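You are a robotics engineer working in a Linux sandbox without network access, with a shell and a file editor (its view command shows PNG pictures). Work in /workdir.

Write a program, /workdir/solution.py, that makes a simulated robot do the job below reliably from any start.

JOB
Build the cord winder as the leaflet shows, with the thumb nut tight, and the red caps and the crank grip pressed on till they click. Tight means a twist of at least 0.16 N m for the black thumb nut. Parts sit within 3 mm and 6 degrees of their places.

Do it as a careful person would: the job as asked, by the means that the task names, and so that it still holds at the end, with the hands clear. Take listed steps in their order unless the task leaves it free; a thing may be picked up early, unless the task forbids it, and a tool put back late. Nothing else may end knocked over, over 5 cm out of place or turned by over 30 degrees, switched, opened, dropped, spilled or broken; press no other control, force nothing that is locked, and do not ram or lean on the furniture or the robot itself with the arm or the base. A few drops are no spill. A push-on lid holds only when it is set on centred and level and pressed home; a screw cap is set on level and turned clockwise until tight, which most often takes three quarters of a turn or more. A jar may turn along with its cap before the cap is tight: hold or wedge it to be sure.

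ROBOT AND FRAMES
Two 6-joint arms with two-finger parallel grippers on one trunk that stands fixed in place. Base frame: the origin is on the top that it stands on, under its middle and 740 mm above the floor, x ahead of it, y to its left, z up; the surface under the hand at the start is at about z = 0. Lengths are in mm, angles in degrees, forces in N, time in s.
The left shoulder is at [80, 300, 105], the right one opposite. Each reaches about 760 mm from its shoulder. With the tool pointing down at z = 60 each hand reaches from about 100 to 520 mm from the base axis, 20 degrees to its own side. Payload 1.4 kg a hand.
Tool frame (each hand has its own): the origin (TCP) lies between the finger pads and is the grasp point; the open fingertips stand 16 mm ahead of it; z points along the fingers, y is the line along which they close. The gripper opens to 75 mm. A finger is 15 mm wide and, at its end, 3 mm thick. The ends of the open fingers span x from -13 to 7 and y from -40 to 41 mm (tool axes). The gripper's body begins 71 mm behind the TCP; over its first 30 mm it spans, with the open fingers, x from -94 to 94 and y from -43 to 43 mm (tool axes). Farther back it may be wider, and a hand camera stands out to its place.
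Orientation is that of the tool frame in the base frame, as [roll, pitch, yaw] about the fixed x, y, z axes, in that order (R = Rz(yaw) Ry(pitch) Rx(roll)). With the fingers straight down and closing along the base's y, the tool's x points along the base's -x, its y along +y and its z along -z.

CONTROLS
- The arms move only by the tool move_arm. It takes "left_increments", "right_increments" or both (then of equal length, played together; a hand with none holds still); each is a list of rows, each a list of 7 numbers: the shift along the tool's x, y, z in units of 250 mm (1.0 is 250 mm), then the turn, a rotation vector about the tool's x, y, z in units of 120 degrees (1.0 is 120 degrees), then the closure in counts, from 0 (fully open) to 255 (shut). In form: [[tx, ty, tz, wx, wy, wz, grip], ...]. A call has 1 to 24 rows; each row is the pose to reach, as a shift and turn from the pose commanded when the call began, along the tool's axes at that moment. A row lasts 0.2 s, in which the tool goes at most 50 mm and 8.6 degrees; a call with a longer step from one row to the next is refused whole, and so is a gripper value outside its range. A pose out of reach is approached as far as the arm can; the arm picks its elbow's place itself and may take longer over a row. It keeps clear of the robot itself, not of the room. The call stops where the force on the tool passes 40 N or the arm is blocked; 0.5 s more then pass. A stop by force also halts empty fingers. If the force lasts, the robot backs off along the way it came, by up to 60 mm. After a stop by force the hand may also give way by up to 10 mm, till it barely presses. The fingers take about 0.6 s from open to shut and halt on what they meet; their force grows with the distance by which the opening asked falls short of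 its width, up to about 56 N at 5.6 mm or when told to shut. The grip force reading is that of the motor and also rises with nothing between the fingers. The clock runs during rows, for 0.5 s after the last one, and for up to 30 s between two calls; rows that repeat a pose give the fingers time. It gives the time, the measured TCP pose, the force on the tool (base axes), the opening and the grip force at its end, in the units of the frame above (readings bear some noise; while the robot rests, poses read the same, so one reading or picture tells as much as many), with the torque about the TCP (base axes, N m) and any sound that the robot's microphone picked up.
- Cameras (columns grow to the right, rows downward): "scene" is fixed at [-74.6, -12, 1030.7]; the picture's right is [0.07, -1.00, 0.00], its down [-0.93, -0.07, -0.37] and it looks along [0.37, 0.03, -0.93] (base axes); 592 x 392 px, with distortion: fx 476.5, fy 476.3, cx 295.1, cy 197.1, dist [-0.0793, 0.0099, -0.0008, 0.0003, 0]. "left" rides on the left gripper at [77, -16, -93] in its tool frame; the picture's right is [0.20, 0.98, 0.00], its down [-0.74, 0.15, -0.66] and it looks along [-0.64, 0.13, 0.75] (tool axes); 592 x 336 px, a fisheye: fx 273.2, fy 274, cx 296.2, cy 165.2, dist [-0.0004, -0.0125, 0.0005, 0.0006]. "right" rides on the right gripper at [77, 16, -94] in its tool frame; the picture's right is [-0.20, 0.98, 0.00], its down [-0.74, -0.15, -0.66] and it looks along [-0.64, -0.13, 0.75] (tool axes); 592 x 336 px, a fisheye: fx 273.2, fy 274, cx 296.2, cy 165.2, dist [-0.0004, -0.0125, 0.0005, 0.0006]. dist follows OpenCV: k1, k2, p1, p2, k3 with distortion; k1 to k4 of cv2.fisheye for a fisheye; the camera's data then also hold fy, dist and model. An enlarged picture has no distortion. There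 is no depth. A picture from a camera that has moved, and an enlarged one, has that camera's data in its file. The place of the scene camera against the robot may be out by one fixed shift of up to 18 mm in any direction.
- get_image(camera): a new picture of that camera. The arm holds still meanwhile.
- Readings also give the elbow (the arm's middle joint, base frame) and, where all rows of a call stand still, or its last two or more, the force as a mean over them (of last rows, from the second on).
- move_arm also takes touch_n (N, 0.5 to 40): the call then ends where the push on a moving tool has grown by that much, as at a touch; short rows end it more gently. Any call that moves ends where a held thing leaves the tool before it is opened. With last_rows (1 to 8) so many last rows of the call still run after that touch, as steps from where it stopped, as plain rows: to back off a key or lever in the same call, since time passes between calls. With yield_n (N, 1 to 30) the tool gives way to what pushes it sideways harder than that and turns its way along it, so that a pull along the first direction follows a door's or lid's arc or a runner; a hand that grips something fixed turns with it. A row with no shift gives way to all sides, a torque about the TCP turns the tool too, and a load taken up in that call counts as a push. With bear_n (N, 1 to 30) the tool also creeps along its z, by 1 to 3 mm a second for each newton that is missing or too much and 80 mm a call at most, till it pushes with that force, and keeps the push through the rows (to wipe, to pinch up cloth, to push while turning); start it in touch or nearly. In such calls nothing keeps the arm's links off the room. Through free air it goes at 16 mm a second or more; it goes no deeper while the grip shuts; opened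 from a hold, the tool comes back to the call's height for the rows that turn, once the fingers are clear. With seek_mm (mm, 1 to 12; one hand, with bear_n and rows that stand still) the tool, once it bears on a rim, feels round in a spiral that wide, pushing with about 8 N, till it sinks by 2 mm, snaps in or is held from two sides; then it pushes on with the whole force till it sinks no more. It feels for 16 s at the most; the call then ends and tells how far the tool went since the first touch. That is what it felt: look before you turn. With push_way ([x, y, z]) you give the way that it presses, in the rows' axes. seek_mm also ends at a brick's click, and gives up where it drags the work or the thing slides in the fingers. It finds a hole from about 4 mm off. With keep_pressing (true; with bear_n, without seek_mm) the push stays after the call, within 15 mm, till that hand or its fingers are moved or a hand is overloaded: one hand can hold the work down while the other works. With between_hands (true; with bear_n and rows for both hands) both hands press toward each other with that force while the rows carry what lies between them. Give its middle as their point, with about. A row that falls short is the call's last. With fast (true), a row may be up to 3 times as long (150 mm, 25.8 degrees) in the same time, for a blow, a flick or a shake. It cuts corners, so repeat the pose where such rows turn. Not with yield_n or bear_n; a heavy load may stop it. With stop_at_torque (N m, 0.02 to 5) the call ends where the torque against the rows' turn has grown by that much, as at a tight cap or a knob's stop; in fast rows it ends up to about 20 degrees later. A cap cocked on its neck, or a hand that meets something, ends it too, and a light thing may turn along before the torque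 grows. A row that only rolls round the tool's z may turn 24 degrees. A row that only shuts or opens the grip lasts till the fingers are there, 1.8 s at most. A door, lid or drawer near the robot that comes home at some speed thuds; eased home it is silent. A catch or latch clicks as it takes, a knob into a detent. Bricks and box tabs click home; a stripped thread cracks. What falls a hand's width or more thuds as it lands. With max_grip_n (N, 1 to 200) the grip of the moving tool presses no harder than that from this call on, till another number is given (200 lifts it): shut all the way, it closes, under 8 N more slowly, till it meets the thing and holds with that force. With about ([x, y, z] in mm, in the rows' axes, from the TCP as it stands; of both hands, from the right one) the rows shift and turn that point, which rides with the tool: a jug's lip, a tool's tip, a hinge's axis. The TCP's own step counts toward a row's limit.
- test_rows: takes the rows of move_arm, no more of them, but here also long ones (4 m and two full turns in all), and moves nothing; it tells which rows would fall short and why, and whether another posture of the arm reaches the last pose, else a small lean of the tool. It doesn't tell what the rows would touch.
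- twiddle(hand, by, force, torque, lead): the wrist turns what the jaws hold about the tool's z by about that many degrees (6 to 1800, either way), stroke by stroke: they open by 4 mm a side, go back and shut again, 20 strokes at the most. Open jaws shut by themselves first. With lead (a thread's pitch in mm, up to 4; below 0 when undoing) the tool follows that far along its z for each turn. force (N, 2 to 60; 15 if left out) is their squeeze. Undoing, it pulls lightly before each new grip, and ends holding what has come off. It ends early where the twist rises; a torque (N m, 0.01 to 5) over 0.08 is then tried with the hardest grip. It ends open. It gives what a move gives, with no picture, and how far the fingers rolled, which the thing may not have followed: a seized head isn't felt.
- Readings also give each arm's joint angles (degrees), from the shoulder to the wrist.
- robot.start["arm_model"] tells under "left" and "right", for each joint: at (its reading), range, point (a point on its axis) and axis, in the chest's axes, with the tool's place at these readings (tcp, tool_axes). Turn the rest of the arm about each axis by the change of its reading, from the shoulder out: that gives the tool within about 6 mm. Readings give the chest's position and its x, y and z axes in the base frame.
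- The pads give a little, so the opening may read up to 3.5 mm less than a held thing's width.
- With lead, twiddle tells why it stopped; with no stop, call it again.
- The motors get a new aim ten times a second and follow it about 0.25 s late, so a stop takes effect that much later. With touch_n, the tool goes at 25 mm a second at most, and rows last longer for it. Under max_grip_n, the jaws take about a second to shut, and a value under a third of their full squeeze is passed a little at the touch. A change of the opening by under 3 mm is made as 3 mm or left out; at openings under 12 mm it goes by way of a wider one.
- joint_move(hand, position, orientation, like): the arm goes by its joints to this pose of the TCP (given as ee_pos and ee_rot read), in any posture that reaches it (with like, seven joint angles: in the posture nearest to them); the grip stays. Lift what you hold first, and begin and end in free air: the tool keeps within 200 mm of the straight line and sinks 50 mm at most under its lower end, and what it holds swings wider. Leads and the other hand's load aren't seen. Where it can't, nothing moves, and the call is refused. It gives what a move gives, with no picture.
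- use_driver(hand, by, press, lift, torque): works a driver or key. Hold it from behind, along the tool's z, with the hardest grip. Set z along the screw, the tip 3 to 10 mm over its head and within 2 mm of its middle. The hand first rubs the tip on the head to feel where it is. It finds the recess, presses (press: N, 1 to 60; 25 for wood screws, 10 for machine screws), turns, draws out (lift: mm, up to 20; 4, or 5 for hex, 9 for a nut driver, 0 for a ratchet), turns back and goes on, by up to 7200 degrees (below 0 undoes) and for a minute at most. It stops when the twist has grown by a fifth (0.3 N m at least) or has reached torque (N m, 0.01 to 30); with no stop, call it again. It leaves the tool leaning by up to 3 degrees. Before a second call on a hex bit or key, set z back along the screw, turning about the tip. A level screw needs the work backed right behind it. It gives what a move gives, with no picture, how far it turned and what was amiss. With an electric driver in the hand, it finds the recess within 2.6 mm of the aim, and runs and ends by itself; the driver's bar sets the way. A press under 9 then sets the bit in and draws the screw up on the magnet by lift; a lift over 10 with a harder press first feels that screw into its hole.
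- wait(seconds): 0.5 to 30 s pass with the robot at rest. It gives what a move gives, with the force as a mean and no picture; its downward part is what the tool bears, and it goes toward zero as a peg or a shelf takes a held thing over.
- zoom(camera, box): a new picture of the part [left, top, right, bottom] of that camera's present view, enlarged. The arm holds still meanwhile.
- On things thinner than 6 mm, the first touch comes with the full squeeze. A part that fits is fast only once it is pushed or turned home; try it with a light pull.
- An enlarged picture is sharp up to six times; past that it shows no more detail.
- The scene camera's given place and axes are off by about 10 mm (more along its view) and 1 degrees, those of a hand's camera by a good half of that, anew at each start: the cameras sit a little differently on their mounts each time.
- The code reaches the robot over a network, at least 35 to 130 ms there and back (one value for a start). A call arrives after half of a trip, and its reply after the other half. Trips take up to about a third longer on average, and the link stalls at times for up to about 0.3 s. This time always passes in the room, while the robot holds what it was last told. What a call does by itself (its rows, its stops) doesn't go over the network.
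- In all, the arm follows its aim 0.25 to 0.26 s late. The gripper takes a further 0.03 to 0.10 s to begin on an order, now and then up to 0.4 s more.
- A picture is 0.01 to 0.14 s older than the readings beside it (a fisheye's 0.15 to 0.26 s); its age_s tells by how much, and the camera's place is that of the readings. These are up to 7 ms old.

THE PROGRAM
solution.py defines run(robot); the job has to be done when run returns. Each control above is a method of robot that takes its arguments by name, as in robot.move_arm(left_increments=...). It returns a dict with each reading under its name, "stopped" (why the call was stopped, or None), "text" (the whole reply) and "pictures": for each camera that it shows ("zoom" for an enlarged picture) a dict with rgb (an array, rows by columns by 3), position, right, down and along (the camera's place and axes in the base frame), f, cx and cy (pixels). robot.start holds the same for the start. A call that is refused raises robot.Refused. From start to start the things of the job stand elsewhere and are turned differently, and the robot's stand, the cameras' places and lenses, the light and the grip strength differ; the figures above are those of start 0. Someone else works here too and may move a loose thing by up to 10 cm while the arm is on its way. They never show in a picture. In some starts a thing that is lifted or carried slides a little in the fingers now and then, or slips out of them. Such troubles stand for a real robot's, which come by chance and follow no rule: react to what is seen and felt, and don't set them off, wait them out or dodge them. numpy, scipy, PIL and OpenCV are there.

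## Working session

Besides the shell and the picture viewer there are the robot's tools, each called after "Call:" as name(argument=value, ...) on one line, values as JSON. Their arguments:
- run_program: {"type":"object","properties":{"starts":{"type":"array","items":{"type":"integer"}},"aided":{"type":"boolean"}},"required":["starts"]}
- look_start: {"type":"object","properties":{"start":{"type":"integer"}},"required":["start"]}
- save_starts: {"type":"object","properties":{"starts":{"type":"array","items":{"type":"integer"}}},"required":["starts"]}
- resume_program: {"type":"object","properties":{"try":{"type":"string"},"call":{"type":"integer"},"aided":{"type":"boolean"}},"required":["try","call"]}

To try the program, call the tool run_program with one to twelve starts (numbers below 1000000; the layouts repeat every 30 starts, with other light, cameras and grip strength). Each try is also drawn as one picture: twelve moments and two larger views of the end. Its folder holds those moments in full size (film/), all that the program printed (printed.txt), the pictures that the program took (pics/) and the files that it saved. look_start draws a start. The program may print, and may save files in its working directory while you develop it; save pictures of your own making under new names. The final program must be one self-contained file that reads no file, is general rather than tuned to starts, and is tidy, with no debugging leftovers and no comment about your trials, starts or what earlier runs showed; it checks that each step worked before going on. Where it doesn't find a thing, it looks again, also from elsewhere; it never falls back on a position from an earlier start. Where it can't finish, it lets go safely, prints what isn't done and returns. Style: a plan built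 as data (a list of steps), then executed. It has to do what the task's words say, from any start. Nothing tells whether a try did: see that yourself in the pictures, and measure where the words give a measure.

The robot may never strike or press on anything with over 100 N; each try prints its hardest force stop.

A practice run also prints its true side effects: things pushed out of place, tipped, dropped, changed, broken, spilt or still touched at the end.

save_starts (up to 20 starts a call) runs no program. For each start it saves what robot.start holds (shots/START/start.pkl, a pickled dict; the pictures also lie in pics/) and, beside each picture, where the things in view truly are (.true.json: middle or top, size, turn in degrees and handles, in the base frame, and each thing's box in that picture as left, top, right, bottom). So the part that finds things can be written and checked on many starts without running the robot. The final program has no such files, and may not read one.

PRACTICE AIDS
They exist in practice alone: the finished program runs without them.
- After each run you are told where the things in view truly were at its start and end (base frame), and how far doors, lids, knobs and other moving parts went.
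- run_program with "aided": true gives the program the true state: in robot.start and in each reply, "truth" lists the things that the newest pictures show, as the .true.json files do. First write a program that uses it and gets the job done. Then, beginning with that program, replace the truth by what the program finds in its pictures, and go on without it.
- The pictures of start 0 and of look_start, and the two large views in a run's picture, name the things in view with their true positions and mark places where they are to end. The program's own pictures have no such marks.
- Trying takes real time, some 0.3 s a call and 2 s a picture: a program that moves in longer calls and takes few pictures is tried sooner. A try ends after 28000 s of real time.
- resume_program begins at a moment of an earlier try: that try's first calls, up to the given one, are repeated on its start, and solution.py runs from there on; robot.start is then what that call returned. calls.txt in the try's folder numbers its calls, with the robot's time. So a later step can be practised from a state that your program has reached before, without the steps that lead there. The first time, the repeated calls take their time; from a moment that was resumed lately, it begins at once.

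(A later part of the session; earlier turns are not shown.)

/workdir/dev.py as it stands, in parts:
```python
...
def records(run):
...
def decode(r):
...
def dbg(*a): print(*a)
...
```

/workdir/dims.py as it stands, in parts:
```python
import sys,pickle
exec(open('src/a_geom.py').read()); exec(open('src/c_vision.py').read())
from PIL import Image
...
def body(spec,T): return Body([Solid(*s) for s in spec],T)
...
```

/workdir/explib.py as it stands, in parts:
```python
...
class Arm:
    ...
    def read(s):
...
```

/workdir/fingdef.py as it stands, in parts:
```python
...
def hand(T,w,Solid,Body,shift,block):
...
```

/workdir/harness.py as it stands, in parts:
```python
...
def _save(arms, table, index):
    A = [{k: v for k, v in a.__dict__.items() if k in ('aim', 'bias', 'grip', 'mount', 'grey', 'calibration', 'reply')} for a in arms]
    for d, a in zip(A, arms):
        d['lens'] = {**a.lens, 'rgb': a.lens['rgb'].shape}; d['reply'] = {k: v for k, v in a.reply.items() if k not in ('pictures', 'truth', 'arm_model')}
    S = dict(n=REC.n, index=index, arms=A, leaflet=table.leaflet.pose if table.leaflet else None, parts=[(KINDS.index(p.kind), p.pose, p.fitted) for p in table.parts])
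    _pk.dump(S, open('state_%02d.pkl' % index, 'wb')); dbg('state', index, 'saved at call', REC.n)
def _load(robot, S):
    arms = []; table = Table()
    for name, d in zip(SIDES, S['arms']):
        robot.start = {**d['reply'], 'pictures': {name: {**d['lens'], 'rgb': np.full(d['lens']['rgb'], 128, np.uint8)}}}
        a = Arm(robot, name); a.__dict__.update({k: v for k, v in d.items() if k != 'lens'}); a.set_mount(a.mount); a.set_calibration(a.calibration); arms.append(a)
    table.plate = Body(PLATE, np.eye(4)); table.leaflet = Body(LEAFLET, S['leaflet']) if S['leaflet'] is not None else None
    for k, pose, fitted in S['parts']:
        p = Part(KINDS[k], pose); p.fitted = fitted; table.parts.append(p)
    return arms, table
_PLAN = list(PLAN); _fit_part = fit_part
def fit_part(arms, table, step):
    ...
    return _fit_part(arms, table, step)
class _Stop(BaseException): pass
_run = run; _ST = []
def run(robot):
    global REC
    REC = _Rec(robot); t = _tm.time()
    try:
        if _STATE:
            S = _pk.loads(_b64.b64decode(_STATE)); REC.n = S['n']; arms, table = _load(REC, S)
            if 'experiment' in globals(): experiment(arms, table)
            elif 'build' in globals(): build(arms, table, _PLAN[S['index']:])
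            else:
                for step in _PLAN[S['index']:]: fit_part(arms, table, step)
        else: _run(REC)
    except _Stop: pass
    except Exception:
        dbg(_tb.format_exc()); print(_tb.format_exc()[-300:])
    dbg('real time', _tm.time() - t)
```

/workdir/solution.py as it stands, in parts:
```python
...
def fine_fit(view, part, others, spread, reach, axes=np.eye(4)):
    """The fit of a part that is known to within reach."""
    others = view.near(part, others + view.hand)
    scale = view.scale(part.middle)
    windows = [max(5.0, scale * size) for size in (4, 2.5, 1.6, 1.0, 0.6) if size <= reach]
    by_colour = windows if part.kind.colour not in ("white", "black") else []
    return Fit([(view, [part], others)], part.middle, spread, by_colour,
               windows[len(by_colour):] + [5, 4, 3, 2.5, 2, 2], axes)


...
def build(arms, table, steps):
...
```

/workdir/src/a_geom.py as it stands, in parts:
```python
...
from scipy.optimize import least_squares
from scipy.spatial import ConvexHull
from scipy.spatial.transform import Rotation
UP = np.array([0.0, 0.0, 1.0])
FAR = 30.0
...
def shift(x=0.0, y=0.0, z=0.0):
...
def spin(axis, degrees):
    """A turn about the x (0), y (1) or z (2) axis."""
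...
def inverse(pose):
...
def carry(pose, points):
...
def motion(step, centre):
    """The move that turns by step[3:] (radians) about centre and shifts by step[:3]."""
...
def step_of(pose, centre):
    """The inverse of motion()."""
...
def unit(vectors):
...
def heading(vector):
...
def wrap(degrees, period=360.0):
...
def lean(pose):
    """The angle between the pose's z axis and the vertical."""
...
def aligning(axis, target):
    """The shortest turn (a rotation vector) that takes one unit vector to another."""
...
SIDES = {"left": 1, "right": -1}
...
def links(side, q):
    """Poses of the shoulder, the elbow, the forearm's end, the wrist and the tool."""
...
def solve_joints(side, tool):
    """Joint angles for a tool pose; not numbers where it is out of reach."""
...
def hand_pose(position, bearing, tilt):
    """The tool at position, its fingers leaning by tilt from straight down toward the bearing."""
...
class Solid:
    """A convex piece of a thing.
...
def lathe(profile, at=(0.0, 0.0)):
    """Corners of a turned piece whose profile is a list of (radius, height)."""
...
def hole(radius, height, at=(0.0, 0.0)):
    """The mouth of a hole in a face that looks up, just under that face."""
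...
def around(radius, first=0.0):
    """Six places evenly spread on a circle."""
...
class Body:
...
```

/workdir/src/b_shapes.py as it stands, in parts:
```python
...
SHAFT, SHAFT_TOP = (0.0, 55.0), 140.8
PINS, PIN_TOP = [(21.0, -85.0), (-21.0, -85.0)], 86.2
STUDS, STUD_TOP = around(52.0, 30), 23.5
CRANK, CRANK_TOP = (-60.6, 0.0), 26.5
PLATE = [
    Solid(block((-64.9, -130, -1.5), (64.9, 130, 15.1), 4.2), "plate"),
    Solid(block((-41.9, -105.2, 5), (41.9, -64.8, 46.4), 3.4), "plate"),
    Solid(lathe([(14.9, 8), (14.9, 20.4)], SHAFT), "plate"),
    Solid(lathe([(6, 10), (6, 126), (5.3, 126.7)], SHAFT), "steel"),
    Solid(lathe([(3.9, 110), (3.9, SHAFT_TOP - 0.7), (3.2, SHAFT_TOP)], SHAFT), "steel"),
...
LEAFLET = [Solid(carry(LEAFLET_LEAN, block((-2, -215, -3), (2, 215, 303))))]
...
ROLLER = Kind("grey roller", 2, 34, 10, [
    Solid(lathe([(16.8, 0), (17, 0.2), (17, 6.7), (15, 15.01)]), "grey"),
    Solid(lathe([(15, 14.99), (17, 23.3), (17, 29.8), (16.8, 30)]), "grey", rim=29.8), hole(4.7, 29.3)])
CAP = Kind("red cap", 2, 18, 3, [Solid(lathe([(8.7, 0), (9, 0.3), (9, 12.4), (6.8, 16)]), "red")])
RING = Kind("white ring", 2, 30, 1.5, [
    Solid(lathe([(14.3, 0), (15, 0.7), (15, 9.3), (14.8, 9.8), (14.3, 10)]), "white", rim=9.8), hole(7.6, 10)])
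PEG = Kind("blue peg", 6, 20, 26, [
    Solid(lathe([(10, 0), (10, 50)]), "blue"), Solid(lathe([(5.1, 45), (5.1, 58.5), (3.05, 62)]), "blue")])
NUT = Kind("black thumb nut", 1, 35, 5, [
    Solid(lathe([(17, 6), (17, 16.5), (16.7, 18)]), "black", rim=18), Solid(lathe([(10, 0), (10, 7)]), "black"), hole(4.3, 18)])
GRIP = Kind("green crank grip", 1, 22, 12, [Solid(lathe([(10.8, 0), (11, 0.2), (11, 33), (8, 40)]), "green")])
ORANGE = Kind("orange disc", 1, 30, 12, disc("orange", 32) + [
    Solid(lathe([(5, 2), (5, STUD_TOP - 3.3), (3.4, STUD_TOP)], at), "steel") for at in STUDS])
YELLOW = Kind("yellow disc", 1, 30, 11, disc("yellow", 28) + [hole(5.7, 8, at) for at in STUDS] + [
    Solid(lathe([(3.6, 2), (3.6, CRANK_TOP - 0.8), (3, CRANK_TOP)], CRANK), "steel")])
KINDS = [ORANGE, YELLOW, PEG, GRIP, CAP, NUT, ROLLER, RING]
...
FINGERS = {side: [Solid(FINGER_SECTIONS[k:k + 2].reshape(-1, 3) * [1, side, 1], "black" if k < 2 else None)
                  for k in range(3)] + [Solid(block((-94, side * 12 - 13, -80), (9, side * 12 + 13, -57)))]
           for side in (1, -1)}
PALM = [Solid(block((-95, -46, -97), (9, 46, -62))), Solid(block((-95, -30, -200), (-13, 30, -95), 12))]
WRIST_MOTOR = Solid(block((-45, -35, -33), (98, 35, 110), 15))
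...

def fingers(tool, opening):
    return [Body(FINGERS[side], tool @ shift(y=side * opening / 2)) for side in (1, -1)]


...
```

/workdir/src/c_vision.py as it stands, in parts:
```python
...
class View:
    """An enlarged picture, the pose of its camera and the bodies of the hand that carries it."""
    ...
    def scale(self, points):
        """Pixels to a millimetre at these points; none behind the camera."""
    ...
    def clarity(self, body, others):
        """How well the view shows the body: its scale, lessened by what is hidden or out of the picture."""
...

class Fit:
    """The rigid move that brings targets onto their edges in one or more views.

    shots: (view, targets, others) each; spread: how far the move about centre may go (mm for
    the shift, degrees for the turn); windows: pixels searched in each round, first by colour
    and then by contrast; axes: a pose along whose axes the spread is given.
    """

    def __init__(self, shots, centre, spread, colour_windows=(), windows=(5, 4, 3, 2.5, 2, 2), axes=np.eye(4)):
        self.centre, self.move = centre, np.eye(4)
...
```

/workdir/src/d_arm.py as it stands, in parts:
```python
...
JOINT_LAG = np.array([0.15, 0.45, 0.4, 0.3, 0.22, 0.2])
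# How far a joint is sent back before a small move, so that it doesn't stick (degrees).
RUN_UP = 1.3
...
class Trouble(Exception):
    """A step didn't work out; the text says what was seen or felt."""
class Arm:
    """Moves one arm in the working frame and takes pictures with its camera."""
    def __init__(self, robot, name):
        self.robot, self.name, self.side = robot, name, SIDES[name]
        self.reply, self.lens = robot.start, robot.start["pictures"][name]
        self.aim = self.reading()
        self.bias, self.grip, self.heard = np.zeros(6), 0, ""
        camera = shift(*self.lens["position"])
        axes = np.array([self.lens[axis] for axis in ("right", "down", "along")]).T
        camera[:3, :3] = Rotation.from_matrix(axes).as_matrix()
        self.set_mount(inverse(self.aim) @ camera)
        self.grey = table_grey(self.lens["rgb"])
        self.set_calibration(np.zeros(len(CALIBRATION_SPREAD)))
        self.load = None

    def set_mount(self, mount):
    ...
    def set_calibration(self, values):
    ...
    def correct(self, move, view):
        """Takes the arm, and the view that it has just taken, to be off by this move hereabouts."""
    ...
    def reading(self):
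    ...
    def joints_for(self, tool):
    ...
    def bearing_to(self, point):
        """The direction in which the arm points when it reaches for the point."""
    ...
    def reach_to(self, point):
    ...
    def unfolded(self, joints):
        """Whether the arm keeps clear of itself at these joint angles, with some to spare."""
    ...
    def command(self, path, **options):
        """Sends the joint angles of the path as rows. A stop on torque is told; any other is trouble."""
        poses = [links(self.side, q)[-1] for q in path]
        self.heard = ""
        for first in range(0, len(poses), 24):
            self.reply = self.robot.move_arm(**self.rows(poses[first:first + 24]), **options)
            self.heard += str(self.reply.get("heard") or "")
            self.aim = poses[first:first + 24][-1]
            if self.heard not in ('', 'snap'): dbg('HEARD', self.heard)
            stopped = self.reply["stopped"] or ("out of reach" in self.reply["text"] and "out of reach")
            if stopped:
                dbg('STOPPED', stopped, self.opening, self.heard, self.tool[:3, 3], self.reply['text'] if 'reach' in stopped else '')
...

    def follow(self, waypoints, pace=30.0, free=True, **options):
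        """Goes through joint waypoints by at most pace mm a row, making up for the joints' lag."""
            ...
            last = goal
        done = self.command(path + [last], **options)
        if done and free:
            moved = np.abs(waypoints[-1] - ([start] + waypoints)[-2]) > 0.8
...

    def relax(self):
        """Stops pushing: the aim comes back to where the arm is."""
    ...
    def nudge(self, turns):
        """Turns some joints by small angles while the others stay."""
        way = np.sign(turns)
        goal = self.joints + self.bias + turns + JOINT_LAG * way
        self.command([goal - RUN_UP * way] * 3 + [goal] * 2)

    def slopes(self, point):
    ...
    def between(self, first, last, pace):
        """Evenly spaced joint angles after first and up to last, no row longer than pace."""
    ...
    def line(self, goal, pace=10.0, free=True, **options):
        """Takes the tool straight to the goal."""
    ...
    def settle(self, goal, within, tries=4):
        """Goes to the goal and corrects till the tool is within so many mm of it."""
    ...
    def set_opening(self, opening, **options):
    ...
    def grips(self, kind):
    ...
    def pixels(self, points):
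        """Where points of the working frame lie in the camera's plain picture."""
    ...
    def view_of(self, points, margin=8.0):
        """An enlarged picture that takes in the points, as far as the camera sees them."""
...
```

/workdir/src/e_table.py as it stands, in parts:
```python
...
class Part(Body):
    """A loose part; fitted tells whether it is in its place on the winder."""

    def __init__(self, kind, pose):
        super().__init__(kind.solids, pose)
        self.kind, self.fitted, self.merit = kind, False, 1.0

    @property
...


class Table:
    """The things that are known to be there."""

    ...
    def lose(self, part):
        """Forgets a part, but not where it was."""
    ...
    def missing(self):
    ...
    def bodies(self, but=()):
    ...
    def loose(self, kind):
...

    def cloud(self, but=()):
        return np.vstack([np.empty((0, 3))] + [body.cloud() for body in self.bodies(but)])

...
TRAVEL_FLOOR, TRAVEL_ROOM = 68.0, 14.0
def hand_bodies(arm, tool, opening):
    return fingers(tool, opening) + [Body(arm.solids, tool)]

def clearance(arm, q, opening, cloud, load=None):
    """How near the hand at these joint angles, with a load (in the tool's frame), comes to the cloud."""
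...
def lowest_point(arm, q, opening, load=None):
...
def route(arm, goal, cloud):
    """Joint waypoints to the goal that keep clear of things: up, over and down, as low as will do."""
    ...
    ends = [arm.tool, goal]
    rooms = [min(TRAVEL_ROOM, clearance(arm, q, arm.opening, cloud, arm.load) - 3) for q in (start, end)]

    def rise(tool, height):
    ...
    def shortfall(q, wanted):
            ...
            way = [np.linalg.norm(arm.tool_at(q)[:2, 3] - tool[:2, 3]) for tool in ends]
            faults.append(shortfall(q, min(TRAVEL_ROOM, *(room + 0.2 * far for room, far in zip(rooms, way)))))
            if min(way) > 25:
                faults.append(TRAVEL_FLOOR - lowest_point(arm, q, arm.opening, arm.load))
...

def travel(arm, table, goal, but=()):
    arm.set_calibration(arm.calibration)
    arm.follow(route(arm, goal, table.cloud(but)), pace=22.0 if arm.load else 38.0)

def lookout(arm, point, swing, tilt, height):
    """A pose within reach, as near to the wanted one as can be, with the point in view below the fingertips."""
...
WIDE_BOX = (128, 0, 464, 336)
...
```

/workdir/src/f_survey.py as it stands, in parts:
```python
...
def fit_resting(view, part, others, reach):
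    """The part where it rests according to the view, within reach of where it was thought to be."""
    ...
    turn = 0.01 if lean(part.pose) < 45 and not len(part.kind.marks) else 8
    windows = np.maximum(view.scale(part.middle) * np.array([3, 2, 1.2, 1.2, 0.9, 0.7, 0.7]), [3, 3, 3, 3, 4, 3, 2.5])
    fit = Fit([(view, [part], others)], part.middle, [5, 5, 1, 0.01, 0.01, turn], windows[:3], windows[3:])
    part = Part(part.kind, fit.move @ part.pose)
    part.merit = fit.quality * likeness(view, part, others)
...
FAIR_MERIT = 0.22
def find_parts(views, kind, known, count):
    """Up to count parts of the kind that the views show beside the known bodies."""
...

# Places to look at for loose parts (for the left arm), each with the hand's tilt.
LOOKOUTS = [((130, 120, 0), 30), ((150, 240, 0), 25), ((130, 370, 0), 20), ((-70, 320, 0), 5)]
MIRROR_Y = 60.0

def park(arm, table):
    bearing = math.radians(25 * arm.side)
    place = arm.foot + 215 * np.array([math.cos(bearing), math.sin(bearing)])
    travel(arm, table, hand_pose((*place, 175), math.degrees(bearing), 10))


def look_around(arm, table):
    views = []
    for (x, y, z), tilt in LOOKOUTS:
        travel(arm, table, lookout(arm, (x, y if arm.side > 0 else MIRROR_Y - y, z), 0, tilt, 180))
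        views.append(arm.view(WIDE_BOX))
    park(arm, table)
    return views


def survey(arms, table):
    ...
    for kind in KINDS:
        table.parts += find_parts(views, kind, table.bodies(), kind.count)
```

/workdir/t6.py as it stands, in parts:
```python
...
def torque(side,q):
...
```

View /workdir/tmp/a.png

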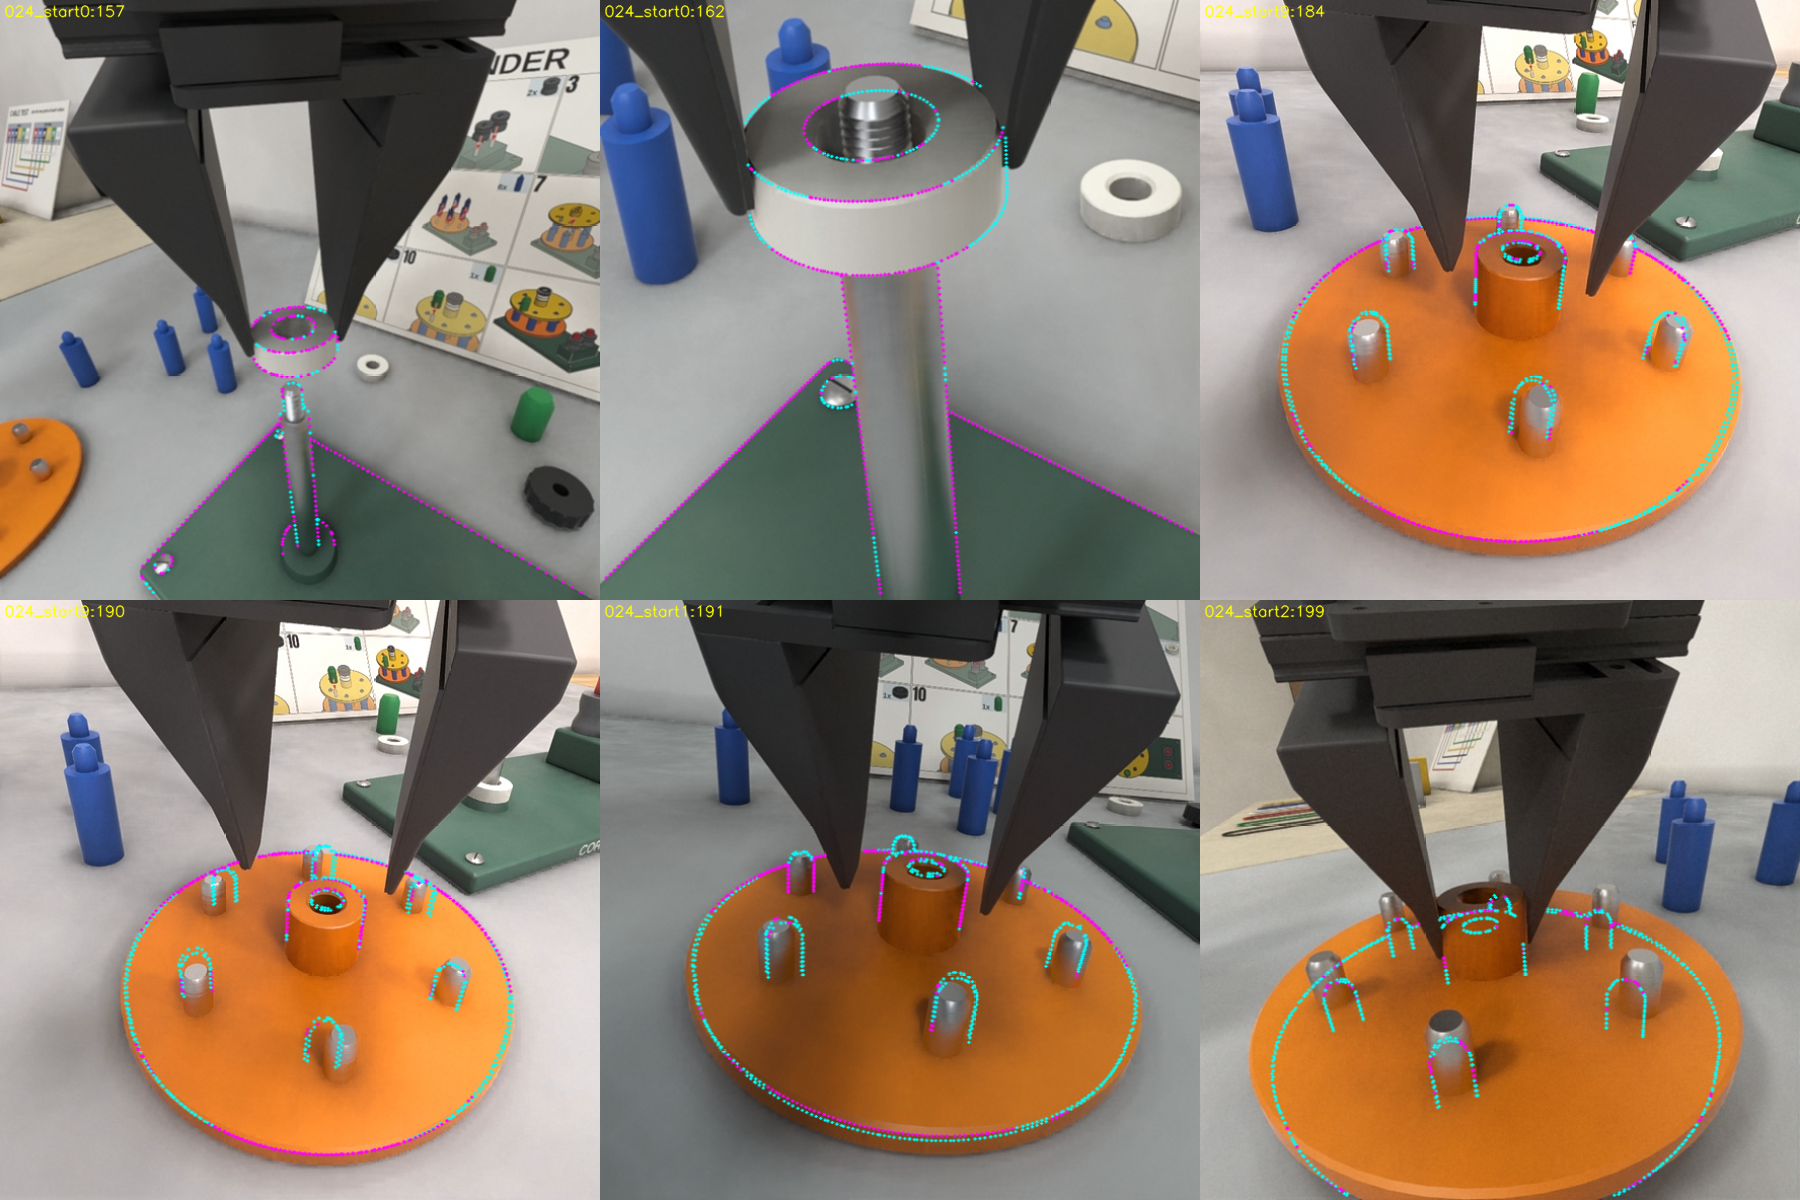

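```bash
cd /workdir && cat > tmp/m.py <<'E'
exec(open('/workdir/dev.py').read())
def pose_of(r,name):
    P=shift(*r[name+'_ee_pos']); P[:3,:3]=Rotation.from_euler('xyz',r[name+'_ee_rot'],degrees=True).as_matrix(); return P
X=[];Y=[];Fz=[]
for run in ('024_start0','024_start3','024_start4','024_start6','024_start9'):
    R=records(run); aim={n:pose_of(R[0][2],n) for n in SIDES}
    for k,(nm,kw,r) in enumerate(R[1:],1):
        if nm!='move_arm': continue
        for n,side in SIDES.items():
            if n+'_increments' in kw:
                row=kw[n+'_increments'][-1]; aim[n]=aim[n]@motion(np.r_[np.array(row[:3])*250,np.radians(np.array(row[3:6])*120)],np.zeros(3))
                if r['stopped']: aim[n]=pose_of(r,n); continue
                q=solve_joints(side,pose_of(r,n)); qa=solve_joints(side,aim[n]); T=links(side,q)[-1]
                J=np.array([step_of(links(side,q+0.01*e)[-1]@inverse(T),T[:3,3]) for e in np.eye(6)])/np.radians(0.01)
                tau=-(J[:,:3]/1000@r[n+'_force']+J[:,3:]@r[n+'_torque'])
                X.append(qa-q);Y.append(tau);Fz.append(r[n+'_force'][2])
X=np.array(X);Y=np.array(Y);Fz=np.array(Fz); m=Fz>7
print(m.sum())
for j in range(6):
    c=np.polyfit(X[m,j],Y[m,j],1); c0=np.polyfit(X[~m,j],Y[~m,j],1)
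    print(j+1,'press: Nm/deg %.3f (%.0f Nm/rad) off %.2f res %.2f range %.1f..%.1f'%(c[0],c[0]*57.3,c[1],np.std(Y[m,j]-np.polyval(c,X[m,j])),X[m,j].min(),X[m,j].max()),' free: %.0f off %.2f'%(c0[0]*57.3,c0[1]))
E
python3 tmp/m.py
```

```text
42
1 press: Nm/deg 1.361 (78 Nm/rad) off -0.03 res 0.23 range -0.3..0.2  free: 27 off 0.00
2 press: Nm/deg 0.862 (49 Nm/rad) off 1.80 res 0.42 range 0.5..5.0  free: 6 off 0.01
3 press: Nm/deg 0.727 (42 Nm/rad) off 1.65 res 0.47 range 0.8..3.3  free: 60 off 0.07
4 press: Nm/deg 0.155 (9 Nm/rad) off 0.44 res 0.37 range -3.6..-0.8  free: -35 off -0.13
5 press: Nm/deg 0.085 (5 Nm/rad) off -0.00 res 0.10 range -0.5..0.9  free: -2 off -0.01
6 press: Nm/deg 0.083 (5 Nm/rad) off -0.01 res 0.04 range -0.3..0.5  free: 8 off -0.00
```

```bash
cd /workdir && cat >> tmp/m.py <<'E'
print()
R=records('024_start0'); aim={n:pose_of(R[0][2],n) for n in SIDES}
for k,(nm,kw,r) in enumerate(R[1:],1):
    if nm!='move_arm': continue
    for n,side in SIDES.items():
        if n+'_increments' in kw:
            row=kw[n+'_increments'][-1]; aim[n]=aim[n]@motion(np.r_[np.array(row[:3])*250,np.radians(np.array(row[3:6])*120)],np.zeros(3))
            if r['stopped']: aim[n]=pose_of(r,n); continue
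            if k>=560 or 121<=k<=128:
                q=solve_joints(side,pose_of(r,n)); qa=solve_joints(side,aim[n]); T=links(side,q)[-1]
                J=np.array([step_of(links(side,q+0.01*e)[-1]@inverse(T),T[:3,3]) for e in np.eye(6)])/np.radians(0.01)
                print(k,'dq',qa-q,'tF',-J[:,:3]/1000@r[n+'_force'],'tM',-J[:,3:]@r[n+'_torque'],r[n+'_force'])
print(J[:,:3])
E
python3 tmp/m.py | tail -24
```

```text
4 press: Nm/deg 0.155 (9 Nm/rad) off 0.44 res 0.37 range -3.6..-0.8  free: -35 off -0.13
5 press: Nm/deg 0.085 (5 Nm/rad) off -0.00 res 0.10 range -0.5..0.9  free: -2 off -0.01
6 press: Nm/deg 0.083 (5 Nm/rad) off -0.01 res 0.04 range -0.3..0.5  free: 8 off -0.00

121 dq [ 0.13  2.38  2.29 -2.64 -0.13  0.03] tF [ 0.59  4.12  3.4   0.12 -0.18  0.05] tM [-0.   -0.19 -0.19 -0.19 -0.04  0.  ] [-1.1, -2.6, 13.4]
122 dq [-0.03  0.03  0.07 -0.13  0.02  0.  ] tF [ 0.14 -0.05  0.22  0.24 -0.07  0.02] tM [ 0.01 -0.13 -0.13 -0.13 -0.06  0.01] [1.1, 0.1, -0.2]
123 dq [-0.03  0.03  0.07 -0.13  0.02  0.  ] tF [-0.08  0.09 -0.09 -0.15  0.04 -0.01] tM [-0.01  0.01  0.01  0.01  0.01  0.01] [-0.7, -0.1, 0.3]
124 dq [ 0.07  0.42 -0.86  0.38 -0.12 -0.06] tF [-0.32 -0.6  -1.13 -0.59  0.14 -0.04] tM [ 0.03  0.04  0.04  0.04 -0.06 -0.01] [-2.3, -0.1, -2.1]
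126 dq [-0.03  0.42 -0.87  0.38 -0.12 -0.06] tF [-0.25 -0.01 -0.68 -0.62  0.12 -0.03] tM [ 0.02 -0.02 -0.02 -0.02 -0.02 -0.02] [-2.6, -0.5, -0.2]
127 dq [ 0.1   0.55 -0.09 -0.03 -0.2   0.06] tF [ 0.13  0.46  0.17 -0.1  -0.04  0.01] tM [ 0.01 -0.07 -0.07 -0.07 -0.01 -0.01] [-0.5, -0.4, 1.1]
561 dq [-0.07  0.49 -0.07  0.02 -0.14  0.13] tF [ 0.09 -0.11 -0.61 -0.51 -0.05  0.01] tM [ 0.03  0.02  0.02  0.02 -0.02 -0.02] [-1.0, -1.8, -0.5]
562 dq [ 0.07  0.04  0.86 -0.55  0.31  0.6 ] tF [ 0.24  1.46  2.05  0.9  -0.06  0.02] tM [-0.   -0.04 -0.04 -0.04 -0.06  0.02] [2.3, 2.0, 4.5]
563 dq [ 0.    1.51  1.51 -0.82  0.37  0.03] tF [-0.32  2.99  3.38  1.1   0.26 -0.07] tM [-0.   -0.12 -0.12 -0.12 -0.09  0.02] [1.0, 2.9, 9.0]
564 dq [-0.03  1.93  2.44 -1.78  0.41 -0.27] tF [-0.47  3.62  3.13  0.43  0.35 -0.09] tM [ 0.04 -0.16 -0.16 -0.16 -0.2   0.02] [-1.2, 0.6, 10.7]
565 dq [-0.12  2.95  2.22 -1.48  0.42 -0.19] tF [-0.32  4.6   4.08  0.65  0.31 -0.08] tM [ 0.02 -0.28 -0.28 -0.28 -0.27  0.07] [-0.8, 0.4, 13.6]
566 dq [-0.19  3.63  2.62 -1.76  0.47 -0.05] tF [-0.28  4.98  3.35 -0.26  0.31 -0.08] tM [ 0.07 -0.26 -0.26 -0.26 -0.33  0.05] [-3.2, -3.1, 14.5]
567 dq [-0.19  3.99  3.27 -2.07  0.68 -0.09] tF [-0.62  5.16  3.19 -0.5   0.47 -0.12] tM [ 0.02 -0.27 -0.27 -0.27 -0.37  0.12] [-4.7, -3.6, 14.9]
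568 dq [-0.27  4.91  3.17 -1.49  0.94 -0.02] tF [-1.02  6.81  4.64 -0.21  0.72 -0.19] tM [ 0.1  -0.25 -0.25 -0.25 -0.53  0.12] [-5.8, -3.3, 19.6]
[[-296.42  210.57   -0.  ]
 [   8.54   11.05 -343.31]
 [-151.96 -196.63 -315.  ]
 [-143.88 -186.18  -63.11]
 [ 134.87  -96.31  -13.19]
 [ -35.57   25.66    3.53]]
```

```bash
cd /workdir && cp -r src old/src_v2 && python3 - <<'E'
def edit(p,*pairs):
    s=open(p).read()
    for a,b in pairs:
        assert s.count(a)==1,(p,a,s.count(a))
        s=s.replace(a,b)
    open(p,'w').write(s)
edit('src/a_geom.py',('from scipy.spatial import ConvexHull','from scipy.spatial import ConvexHull, cKDTree'))
edit('src/b_shapes.py',('''PALM = [''','''# The web from the back of each finger to its slide, which the camera doesn't see.
WEBS = {side: [Solid(np.array([(-30, 0, -8), (-30, 6, -8), (-94, 0, -54), (-94, 25, -54), (-30, 0, -57), (-30, 25, -57)])
                     * [1, side, 1])] for side in (1, -1)}
PALM = ['''),
('''def fingers(tool, opening):
    return [Body(FINGERS[side], tool''','''def fingers(tool, opening, shapes=FINGERS):
    return [Body(shapes[side], tool'''),
('''    Solid(lathe([(17, 6), (17, 16.5), (16.7, 18)]), "black", rim=18), Solid(lathe([(10, 0), (10, 7)]), "black"), hole(4.3, 18)])''',
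'''    Solid(lathe([(17, 6), (17, 16.5), (16.7, 18)]), "black", rim=18),
    Solid(lathe([(10, 0), (10, 7)]), "black"), hole(4.3, 18)])'''))
edit('src/c_vision.py',('''class Fit:
''','''def narrowing(widest):
    """Windows for the rounds of a fit, from the widest down to a few pixels."""
    return [widest * 0.64 ** k for k in range(8) if widest * 0.64 ** k > 4]


class Fit:
'''))
edit('src/d_arm.py',
('''# How far a joint is sent back''','''# The stiffness of each joint's servo (N m a radian).
JOINT_STIFFNESS = np.array([80, 80, 80, 11, 11, 11])
# How far a joint is sent back'''),
('''        self.aim = self.reading()
        self.bias, self.grip''','''        self.aim, self.rest = self.reading(), self.joints
        self.bias, self.grip'''),
('''        self.heard = ""
        for first''','''        for first'''),
('''            if self.heard not in ('', 'snap'): dbg('HEARD', self.heard)
''','''            dbg('HEARD', self.reply["heard"]) if self.reply.get("heard") else None
'''),
('''                self.aim = self.reading()
                if "torque''','''                self.aim, self.rest = self.reading(), self.joints
                if "torque'''),
('''        done = self.command(path + [last], **options)
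''','''        self.rest = waypoints[-1] + self.bias
        done = self.command(path + [last], **options)
'''),
('''        way = np.sign(turns)
        goal = self.joints + self.bias + turns + JOINT_LAG * way
        self.command([goal - RUN_UP * way] * 3 + [goal] * 2)
''','''        self.rest = self.rest + turns
        goal = self.rest + JOINT_LAG * np.sign(turns)
        self.command([goal - RUN_UP * np.sign(turns)] * 3 + [goal] * 2)

    def plunge(self, point, depth):
        """Lowers a point that rides with the tool by a turn of the shoulder alone."""
        shoulder = np.eye(6)[1]
        start, self.rest = self.rest, self.rest - shoulder * depth / self.slopes(point)[2, 1]
        way = self.rest - start + shoulder * JOINT_LAG
        self.command([start + way * share for share in (0, 0.25, 0.45, 0.65, 0.85, 1, 1)])

    def push(self, point, force):
        """Sets the servos so that a point of the tool, which is in touch, pushes with this force (N)."""
        torques = force @ np.degrees(self.slopes(point)) / 1000
        goal = self.rest + np.degrees(torques / JOINT_STIFFNESS)
        self.command(self.between(solve_joints(self.side, self.aim), goal, 5.0) + [goal])
'''))
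edit('src/e_table.py',
('''    """A loose part; fitted tells whether it is in its place on the winder."""
''','''    """A part of the kit; steps holds the steps of the plan that have been done with it."""
'''),
('''        self.kind, self.fitted, self.merit = kind, False, 1.0
''','''        self.kind, self.steps, self.merit = kind, [], 1.0

    @property
    def fitted(self):
        return bool(self.steps)
'''),
('''    def cloud(self, but=()):
        return np.vstack([np.empty''','''    def turn_reel(self, degrees):
        for part in self.reel():
            part.pose = about_shaft(degrees) @ part.pose

    def cloud(self, but=()):
        return np.vstack([np.empty'''),
('''class Table:
''','''def about_shaft(degrees):
    return motion([0, 0, 0, 0, 0, math.radians(degrees)], np.r_[SHAFT, 0])


class Table:
'''),
('''    return fingers(tool, opening) + [Body(arm.solids, tool)]''','''    return fingers(tool, opening) + fingers(tool, opening, WEBS) + [Body(arm.solids, tool)]'''),
('''    rooms = [min(TRAVEL_ROOM, clearance(arm, q, arm.opening, cloud, arm.load) - 3) for q in (start, end)]
''','''    rooms = [clearance(arm, q, arm.opening, cloud, arm.load) for q in (start, end)]
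    rooms = [min(TRAVEL_ROOM, room - 3) if room > 0 else -FAR for room in rooms]
'''),
('''            faults.append(shortfall(q, min(TRAVEL_ROOM, *(room + 0.2 * far for room, far in zip(rooms, way)))))
''','''            wanted = min(TRAVEL_ROOM, *(max(room, 3) + 0.2 * far for room, far in zip(rooms, way)))
            faults.append(shortfall(q, wanted) + FAR * (shortfall(q, 0) > 0))
'''),
('''def travel(arm, table, goal, but=()):
    arm.set_calibration(arm.calibration)
    arm.follow(route(arm, goal, table.cloud(but)), pace''','''def travel(arm, table, goal):
    arm.set_calibration(arm.calibration)
    arm.follow(route(arm, goal, table.cloud()), pace'''))
edit('src/f_survey.py',
('''    windows = np.maximum(view.scale(part.middle) * np.array([3, 2, 1.2, 1.2, 0.9, 0.7, 0.7]), [3, 3, 3, 3, 4, 3, 2.5])
    fit = Fit([(view, [part], others)], part.middle, [5, 5, 1, 0.01, 0.01, turn], windows[:3], windows[3:])
''','''    scale = view.scale(part.middle)
    fit = Fit([(view, [part], others)], part.middle, [5, 5, 1, 0.01, 0.01, turn],
              narrowing(scale * max(3, part.kind.radius / 9)) + [4], narrowing(1.2 * scale) + [4, 3, 2.5])
'''),
('''def park(arm, table):
    bearing = math.radians(25 * arm.side)
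    place = arm.foot + 215 * np.array([math.cos(bearing), math.sin(bearing)])
    travel(arm, table, hand_pose((*place, 175), math.degrees(bearing), 10))
''','''def park(arm, table):
    goal = shift(*arm.foot) @ spin(2, 25 * arm.side) @ hand_pose((215, 0, 175), 0, 10)
    if np.linalg.norm(arm.tool[:3, 3] - goal[:3, 3]) > 25:
        travel(arm, table, goal)


def make_room(arms, table, arm):
    for other in arms:
        if other is not arm:
            park(other, table)
'''),
('''def look_around(arm, table):
    views = []
    for (x, y, z), tilt in LOOKOUTS:
        travel(arm, table, lookout(arm, (x, y if arm.side > 0 else MIRROR_Y - y, z), 0, tilt, 180))
        views.append(arm.view(WIDE_BOX))
    park(arm, table)
    return views
''','''def lookouts(arm):
    return [(np.array([x, y if arm.side > 0 else MIRROR_Y - y, 0]), tilt) for x, y, tilt in LOOKOUTS]


def look_around(arm, table):
    views = []
    for point, tilt in lookouts(arm):
        travel(arm, table, lookout(arm, point, 0, tilt, 180))
        views.append(arm.view(WIDE_BOX))
    park(arm, table)
    return views


def find_missing(arms, table):
    """Looks for the parts whose place isn't known: where they were last, then all over the table."""
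    looks = [(min(arms, key=lambda arm: arm.reach_to(point)), point, swing, 25)
             for swing in (0, 35, -35) for point in table.hints]
    near_first = sorted(arms, key=lambda arm: sum(arm.reach_to(point) for point in table.hints))
    looks += [(arm, point, swing, tilt) for swing in (0, 30) for arm in near_first for point, tilt in lookouts(arm)]
    views = []
    for arm, point, swing, tilt in looks:
        if not table.missing():
            table.hints = []
            return
        try:
            make_room(arms, table, arm)
            travel(arm, table, lookout(arm, point, swing, tilt, 180))
        except Trouble:
            continue
        arm.set_opening(0)
        views = views[-2:] + [arm.view(WIDE_BOX)]
        for kind, count in table.missing():
            table.parts += find_parts(views, kind, table.bodies(), count)
'''),
('''# Places to look at for loose parts (for the left arm), each with the hand's tilt.
LOOKOUTS = [((130, 120, 0), 30), ((150, 240, 0), 25), ((130, 370, 0), 20), ((-70, 320, 0), 5)]''',
'''# Places to look at for loose parts (for the left arm): x, y and the hand's tilt.
LOOKOUTS = [(130, 120, 30), (150, 240, 25), (130, 370, 20), (-70, 320, 5)]'''),
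('''        table.parts += find_parts(views, kind, table.bodies(), kind.count)
''','''        table.parts += find_parts(views, kind, table.bodies(), kind.count)
    find_missing(arms, table)
'''))
E
cat > src/g_grasp.py <<'E'


# ------------------------------------------------------------------ choosing a grasp

PINCH, FINGERTIP = 11.0, 16.0
HOVER, ABOVE, GAP = 50.0, 22.0, 6.0
PICK_PLAY, RELEASE_PLAY = 13.0, 8.0
# The hand's tilt and its swing from the arm's own direction that are liked best at each new attempt.
MANNERS = [(20, 0), (27, 20), (20, -20), (14, 0), (27, -30), (20, 30), (20, 0)]


class Step:
    """One thing to be done with a part at a post, which stands at a place on the plate or on a carrier.

    gates: the heights at which the part may catch on its way down, the first being the post's end,
    each with how well the part has to be centred there; seat: the height of its foot at the end.
    """

    def __init__(self, name, action, kind, carrier, at, gates, seat):
        self.name, self.action, self.kind, self.carrier = name, action, kind, carrier
        self.at, self.gates, self.top, self.seat = at, gates, gates[0][0], seat

    def pose(self, table, height):
        """The pose of the part with its foot at this height on the post."""
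        return (table.fitted(self.carrier)[0].pose if self.carrier else np.eye(4)) @ shift(*self.at, height)


def grasp_pose(foot, kind, bearing, tilt):
    """The tool as it holds an upright part whose foot is at the given point."""
    corner = (FINGERTIP - PINCH) * math.cos(math.radians(tilt)) + 6 * abs(math.sin(math.radians(tilt)))
    return hand_pose(foot + UP * (kind.tips + corner), bearing, tilt) @ shift(z=-PINCH)


def ease(arm, tools, opening, cloud):
    """How comfortably the hand takes these poses: 0 with room to spare, -99 not at all."""
    joints = [arm.joints_for(tool) for tool in tools]
    room, reaches = min(map(joint_room, joints)), [arm.reach_to(tool[:3, 3]) for tool in tools]
    if room < 1.5 or min(reaches) < 120:
        return -99.0
    cloud = cloud[cloud[:, 2] > min(lowest_point(arm, q, opening) for q in joints) - 1]
    free = min(clearance(arm, q, opening, cloud) for q in joints)
    if free < 1.5 or not arm.unfolded(joints):
        return -99.0
    return 1.5 * min(free - 8, 0) + 0.5 * min(room - 6, 0) + 0.06 * min(500 - max(reaches), 0)


def sight_room(camera, point, cloud):
    """How far the line of sight to the point passes from the things that rise above it."""
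    cloud = cloud[(cloud[:, 2] > point[2] + 2) & (np.linalg.norm(cloud - point, axis=1) < 150)] - point
    way = unit(camera - point)
    return np.linalg.norm(cloud - np.outer(np.maximum(cloud @ way, 0), way), axis=1).min(initial=FAR)


def best_bearing(liked, rate, bearings=None):
    """The best rating and its bearing; the farther from the liked one, the worse."""
    best = (-99.0, liked)
    for bearing in sorted(liked + np.arange(-100, 101, 10) if bearings is None else bearings,
                          key=lambda bearing: abs(wrap(bearing - liked))):
        cost = (wrap(bearing - liked) / 45) ** 2
        if -cost > best[0]:
            best = max(best, (rate(bearing) - cost, bearing))
    return best


def lowest_hold(step):
    """The height down to which the hand can take the part before the post's end meets its palm."""
    return max(step.seat, step.top - step.kind.tips - 66)


def wanted_yaw(table, kind):
    """The turn of a disc in its place: the crank toward the robot, the holes over the pegs."""
    return wrap(heading(table.fitted(ORANGE)[0].pose[:2, 0]), 60) if kind is YELLOW else 0.0


class Grasp:
    """How one arm takes a part and brings it to its post: a tilt, and a bearing at each end."""

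    def __init__(self, arm, table, step, part, tilt, swing):
        self.arm, self.part, self.tilt = arm, part, tilt
        kind, cloud, end = part.kind, table.cloud([part]), step.pose(table, step.top)[:3, 3]
        feet = [step.pose(table, height)[:3, 3] for height in (lowest_hold(step), step.top + ABOVE)]
        turn = wanted_yaw(table, kind) - heading(part.pose[:2, 0])

        def rate_pick(bearing):
            tool = grasp_pose(part.pose[:3, 3], kind, bearing, tilt)
            tools = [tool @ shift(z=-back) for back in (0, HOVER / 2, HOVER)] + [shift(z=30) @ tool]
            return ease(arm, tools, kind.width + PICK_PLAY, cloud)

        def rate_place(bearing):
            tools = [grasp_pose(foot, kind, bearing, tilt) for foot in feet]
            hidden = 0.2 * min(sight_room((tools[1] @ arm.mount)[:3, 3], end, cloud) - 25, 0)
            askew = kind is YELLOW and abs(wrap(bearing - self.pick_bearing - turn)) > 1
            return ease(arm, tools, kind.width + RELEASE_PLAY, cloud) + hidden - 1.2 * askew

        pick, self.pick_bearing = best_bearing(arm.bearing_to(part.middle) + swing, rate_pick)
        bearings = self.pick_bearing + turn + np.arange(0, 360, 60) if len(kind.marks) else None
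        place, self.place_bearing = best_bearing(arm.bearing_to(end) + swing, rate_place, bearings)
        self.rating = pick + place


def choose_grasp(arms, table, step, attempt):
    """The easiest way to do the step; a part that hangs on its post already has to be the one."""
    post = step.pose(table, 0)[:2, 3]
    parts = table.loose(step.kind)
    parts = [part for part in parts if np.linalg.norm(part.pose[:2, 3] - post) < 5] or parts
    if not parts:
        raise Trouble(f"no {step.kind.name} is to be found")
    options = sorted(((arm, part) for part in parts for arm in arms),
                     key=lambda option: option[0].reach_to(option[1].middle))
    (liked, swing), best = MANNERS[attempt], None
    for arm, part in options:
        for tilt in sorted((20, 27, 14, 34, 7, 41), key=lambda tilt: abs(tilt - liked - 2)):
            grasp = Grasp(arm, table, step, part, tilt, swing)
            grasp.rating -= ((tilt - liked) / 12) ** 2
            if best is None or grasp.rating > best.rating:
                best = grasp
            if best.rating > -2.5:
                return best
    if best.rating < -40:
        raise Trouble(f"no hand can take a {step.kind.name} to its place")
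    return best
E
cat > src/h_work.py <<'E'


# ------------------------------------------------------------------ taking a part and putting it down

def padded(body, margin):
    corners = body.corners()
    return np.vstack([corners + way * margin for way in np.vstack([np.eye(3), -np.eye(3)])])


def fine_fit(view, part, others, spread, reach, axes=np.eye(4)):
    """The fit of a part that is known to within reach."""
    others = view.near(part, others + view.hand)
    windows = narrowing(reach * view.scale(part.corners()).max())
    by_colour = windows if part.kind.colour not in ("white", "black") else []
    return Fit([(view, [part], others)], part.middle, spread, by_colour,
               windows[len(by_colour):] + [5, 4, 3, 2.5, 2, 2], axes)


def locate(view, table, part, reach):
    """The pose of a loose part as the view shows it; the part is given up as lost if it doesn't."""
    others = table.bodies([part])
    seen = fit_resting(view, part, others, reach)
    fit = fine_fit(view, seen, others, [3, 3, 0.7, 0.3, 0.3, 3 if len(part.kind.marks) else 0.01], 1)
    dbg('sight', part.kind.name, (fit.move @ seen.pose - part.pose)[:3, 3], 'merit %.2f q %.2f' % (seen.merit, fit.quality))
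    if seen.merit < FAIR_MERIT and fit.quality < 0.45:
        table.lose(part)
        raise Trouble(f"a {part.kind.name} isn't where it was")
    return fit.move @ seen.pose


def sight_loose(view, table, part, reach):
    """Brings a loose part's pose up to date; gives its foot as the arm sees it."""
    pose = locate(view, table, part, reach)
    moved = np.linalg.norm(pose[:2, 3] - part.pose[:2, 3])
    part.pose = shift(*pose[:2, 3], part.pose[2, 3]) @ spin(2, heading(pose[:2, 0]))
    if moved > 10:
        raise Trouble(f"the {part.kind.name} has been moved")
    return pose[:3, 3]


def check_neighbours(view, table, part):
    """Makes sure that the loose parts which the view shows around this one are still there."""
    for other in table.parts:
        near = np.linalg.norm(other.middle - part.middle) < 130 and other is not part
        if near and not other.fitted and view.clarity(other, table.bodies([other])) > 1.4:
            locate(view, table, other, 12)


def centred(pose):
    """The nearest pose in the hand that the two flat pads allow: the axis midway between them."""
    turn = aligning(pose[:3, 2], unit(pose[:3, 2] * [1, 0, 1]))
    return motion(np.r_[0, -pose[1, 3], 0, turn], pose[:3, 3]) @ pose


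def sight_held(arm, table, view):
    """Brings the pose of the part in the hand up to date; it may have slid."""
    load, tool, others = arm.load, arm.tool, table.bodies()
    if not arm.grips(load.kind):
        raise Trouble(f"the {load.kind.name} is no longer in the {arm.name} hand")
    start = tool @ centred(load.pose)
    best = 0.0, start
    for drop, reach in ((0, 0.5), (0, 1), (0, 2.5), (4, 4), (8, 4), (13, 4)):
        part = Part(load.kind, tool @ centred(inverse(tool) @ shift(z=-drop) @ start))
        fit = fine_fit(view, part, others, [2 * reach, 0.3, 2 * reach, 0.4, 3 * reach, 0.4], reach, tool)
        if fit.quality > best[0] + 0.03:
            best = fit.quality, fit.move @ part.pose
        if best[0] > 0.85 * load.merit:
            break
    dbg('held', 'q %.2f' % best[0], (drop, reach), 'change', _step(inverse(tool) @ best[1] @ inverse(load.pose), load.pose[:3, 3]), 'at', (inverse(tool) @ best[1])[:3, 3], 'lean %.1f' % lean(best[1]), 'w', arm.opening)
    if best[0] < 0.3:
        raise Trouble(f"the {load.kind.name} can't be made out in the {arm.name} hand")
    load.merit, load.pose = best[0], inverse(tool) @ best[1]


def pick(grasp, table):
    arm, part, kind = grasp.arm, grasp.part, grasp.part.kind

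    def tool_for(foot, back):
        return grasp_pose(foot, kind, grasp.pick_bearing, grasp.tilt) @ shift(z=-back)

    travel(arm, table, tool_for(part.pose[:3, 3], HOVER))
    arm.set_opening(kind.width + PICK_PLAY, max_grip_n=200)
    view = arm.view(WIDE_BOX)
    foot = sight_loose(view, table, part, 20)
    check_neighbours(view, table, part)
    arm.line(tool_for(foot, 16))
    foot = sight_loose(arm.view_of(padded(part, 5)), table, part, 5)
    arm.settle(tool_for(foot, 0), 1.8, 3)
    arm.set_opening(0)
    dbg('closed', arm.opening, arm.tool[:3, 3] - tool_for(foot, 0)[:3, 3])
    if not arm.grips(kind):
        arm.set_opening(kind.width + PICK_PLAY)
        table.lose(part)
        raise Trouble(f"the {arm.name} hand didn't get hold of the {kind.name}")
    table.parts.remove(part)
    arm.load = Part(kind, inverse(arm.tool) @ shift(z=foot[2] - part.pose[2, 3]) @ part.pose)
    arm.line(shift(z=25) @ arm.tool)
    sight_held(arm, table, arm.view_of(padded(arm.load.moved(arm.tool), 6)))


def upright_tool(load, foot, bearing):
    """The tool, facing along the bearing, with which the load is upright with its foot at that point."""
    tool = hand_pose((0, 0, 0), bearing, 0)
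    held = tool @ load.pose
    return motion(np.r_[foot - held[:3, 3], aligning(held[:3, 2], UP)], held[:3, 3]) @ tool


def put_down(arm, table):
    """Stands the part in the hand on a free place of the table."""
    load, cloud = arm.load, table.cloud()
    opening = load.kind.width + PICK_PLAY
    places = np.array([(x, y, 0.0) for x in range(-100, 200, 15) for y in range(-310, 390, 15)])
    room = cKDTree(cloud[:, :2]).query(places[:, :2])[0] - load.kind.radius
    merits = np.minimum(room, 60) - 0.2 * np.abs(np.linalg.norm(places[:, :2] - arm.foot, axis=1) - 330)
    for foot in places[np.argsort(-merits)][:40]:
        rating, bearing = best_bearing(arm.bearing_to(foot), lambda bearing: ease(
            arm, [upright_tool(load, foot + UP * z, bearing) for z in (0, 30)], opening, cloud))
        if rating > -8:
            break
    else:
        raise Trouble(f"there is no free place for the {load.kind.name}")
    travel(arm, table, upright_tool(load, foot + UP * 25, bearing))
    arm.line(upright_tool(load, foot - UP * 3, bearing), pace=4, free=False)
    arm.relax()
    pose, arm.load = arm.tool @ load.pose, None
    dbg('put down', load.kind.name, pose[:3, 3], 'lean %.1f' % lean(pose))
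    table.parts.append(Part(load.kind, shift(*pose[:2, 3]) @ spin(2, heading(pose[:2, 0]))))
    arm.set_opening(opening)
    arm.line(shift(z=15) @ arm.tool @ shift(z=-20))


# ------------------------------------------------------------------ putting a part on its post

def sight_fixture(arm, table, step, view, reach, turns=(0,)):
    """Ties the arm's frame to the winder, where the view shows it well, and notes how the reel is
    turned; the search for that starts from each of the turns."""
    reel, end = table.reel(), step.pose(table, step.top)[:3, 3]
    windows = narrowing(reach * view.scale(end))
    rounds = windows, windows[-2:] + [5, 4, 3, 2.5, 2, 2]

    def shots(targets, but):
        others = view.hand + ([arm.load.moved(arm.tool)] if arm.load else []) + table.bodies(but + [table.leaflet])
        return [(view, targets, others)]

    def fit_all(turn):
        rest = [table.plate] + [part for part in table.parts if part.fitted and part not in reel]
        targets = rest + [part.moved(about_shaft(turn)) for part in reel]
        return Fit(shots(targets, rest + reel), end, reach * np.array([1, 1, 1, 0.15, 0.15, 0.15]), *rounds)

    fit, turn = max(((fit_all(turn), turn) for turn in (turns if reel else (0,))),
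                    key=lambda pair: pair[0].quality + 0.04 * (pair[1] == 0))
    dbg('fixture', 'q %.2f n %d' % (fit.quality, fit.count), _step(fit.move, end), 'turn', turn)
    if fit.quality < 0.4 or fit.count < 40:
        return
    table.turn_reel(turn)
    arm.correct(inverse(fit.move), view)
    if reel:
        axis, play = np.r_[SHAFT, end[2]], 0.4 if step.carrier else 0.01
        fit = Fit(shots(reel, reel), axis, [play, play, play, play, play, reach], *rounds)
        turn = math.degrees(step_of(fit.move, axis)[5])
        dbg('   reel q %.2f' % fit.quality, _step(fit.move, axis))
        table.turn_reel(turn)
        arm.correct(about_shaft(turn) @ inverse(fit.move), view)


REEL_TURNS = range(-30, 31, 5)


def sight_on_post(arm, table, step, part):
    """Finds at what height the part is on its post; it is given up as lost if no look shows it there."""
    for swing in (None, 25, -25):
        if swing:
            travel(arm, table, lookout(arm, part.middle, swing, 25, 215))
        yaw = heading((inverse(step.pose(table, 0)) @ part.pose)[:2, 0])
        view = arm.view(WIDE_BOX) if swing else arm.view_of(padded(part, 25))
        sight_fixture(arm, table, step, view, 3, REEL_TURNS if swing else (0,))
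        best, known = (0.35, None), carry(inverse(step.pose(table, 0)), part.pose[:3, 3])[2]
        for height in [known, *np.arange(step.seat, step.top + 2, 4)]:
            guess = Part(part.kind, step.pose(table, height) @ spin(2, yaw))
            fit = fine_fit(view, guess, table.bodies([part]), [0.5, 0.5, 3, 1, 1, 2], 2.5)
            if fit.quality > best[0] + 0.03:
                best = fit.quality, height + step_of(fit.move, guess.middle)[2]
            if best[0] > 0.65:
                break
        dbg('SEATED', step.name, 'q %.2f' % best[0], None if best[1] is None else '%+.1f' % (best[1] - step.seat))
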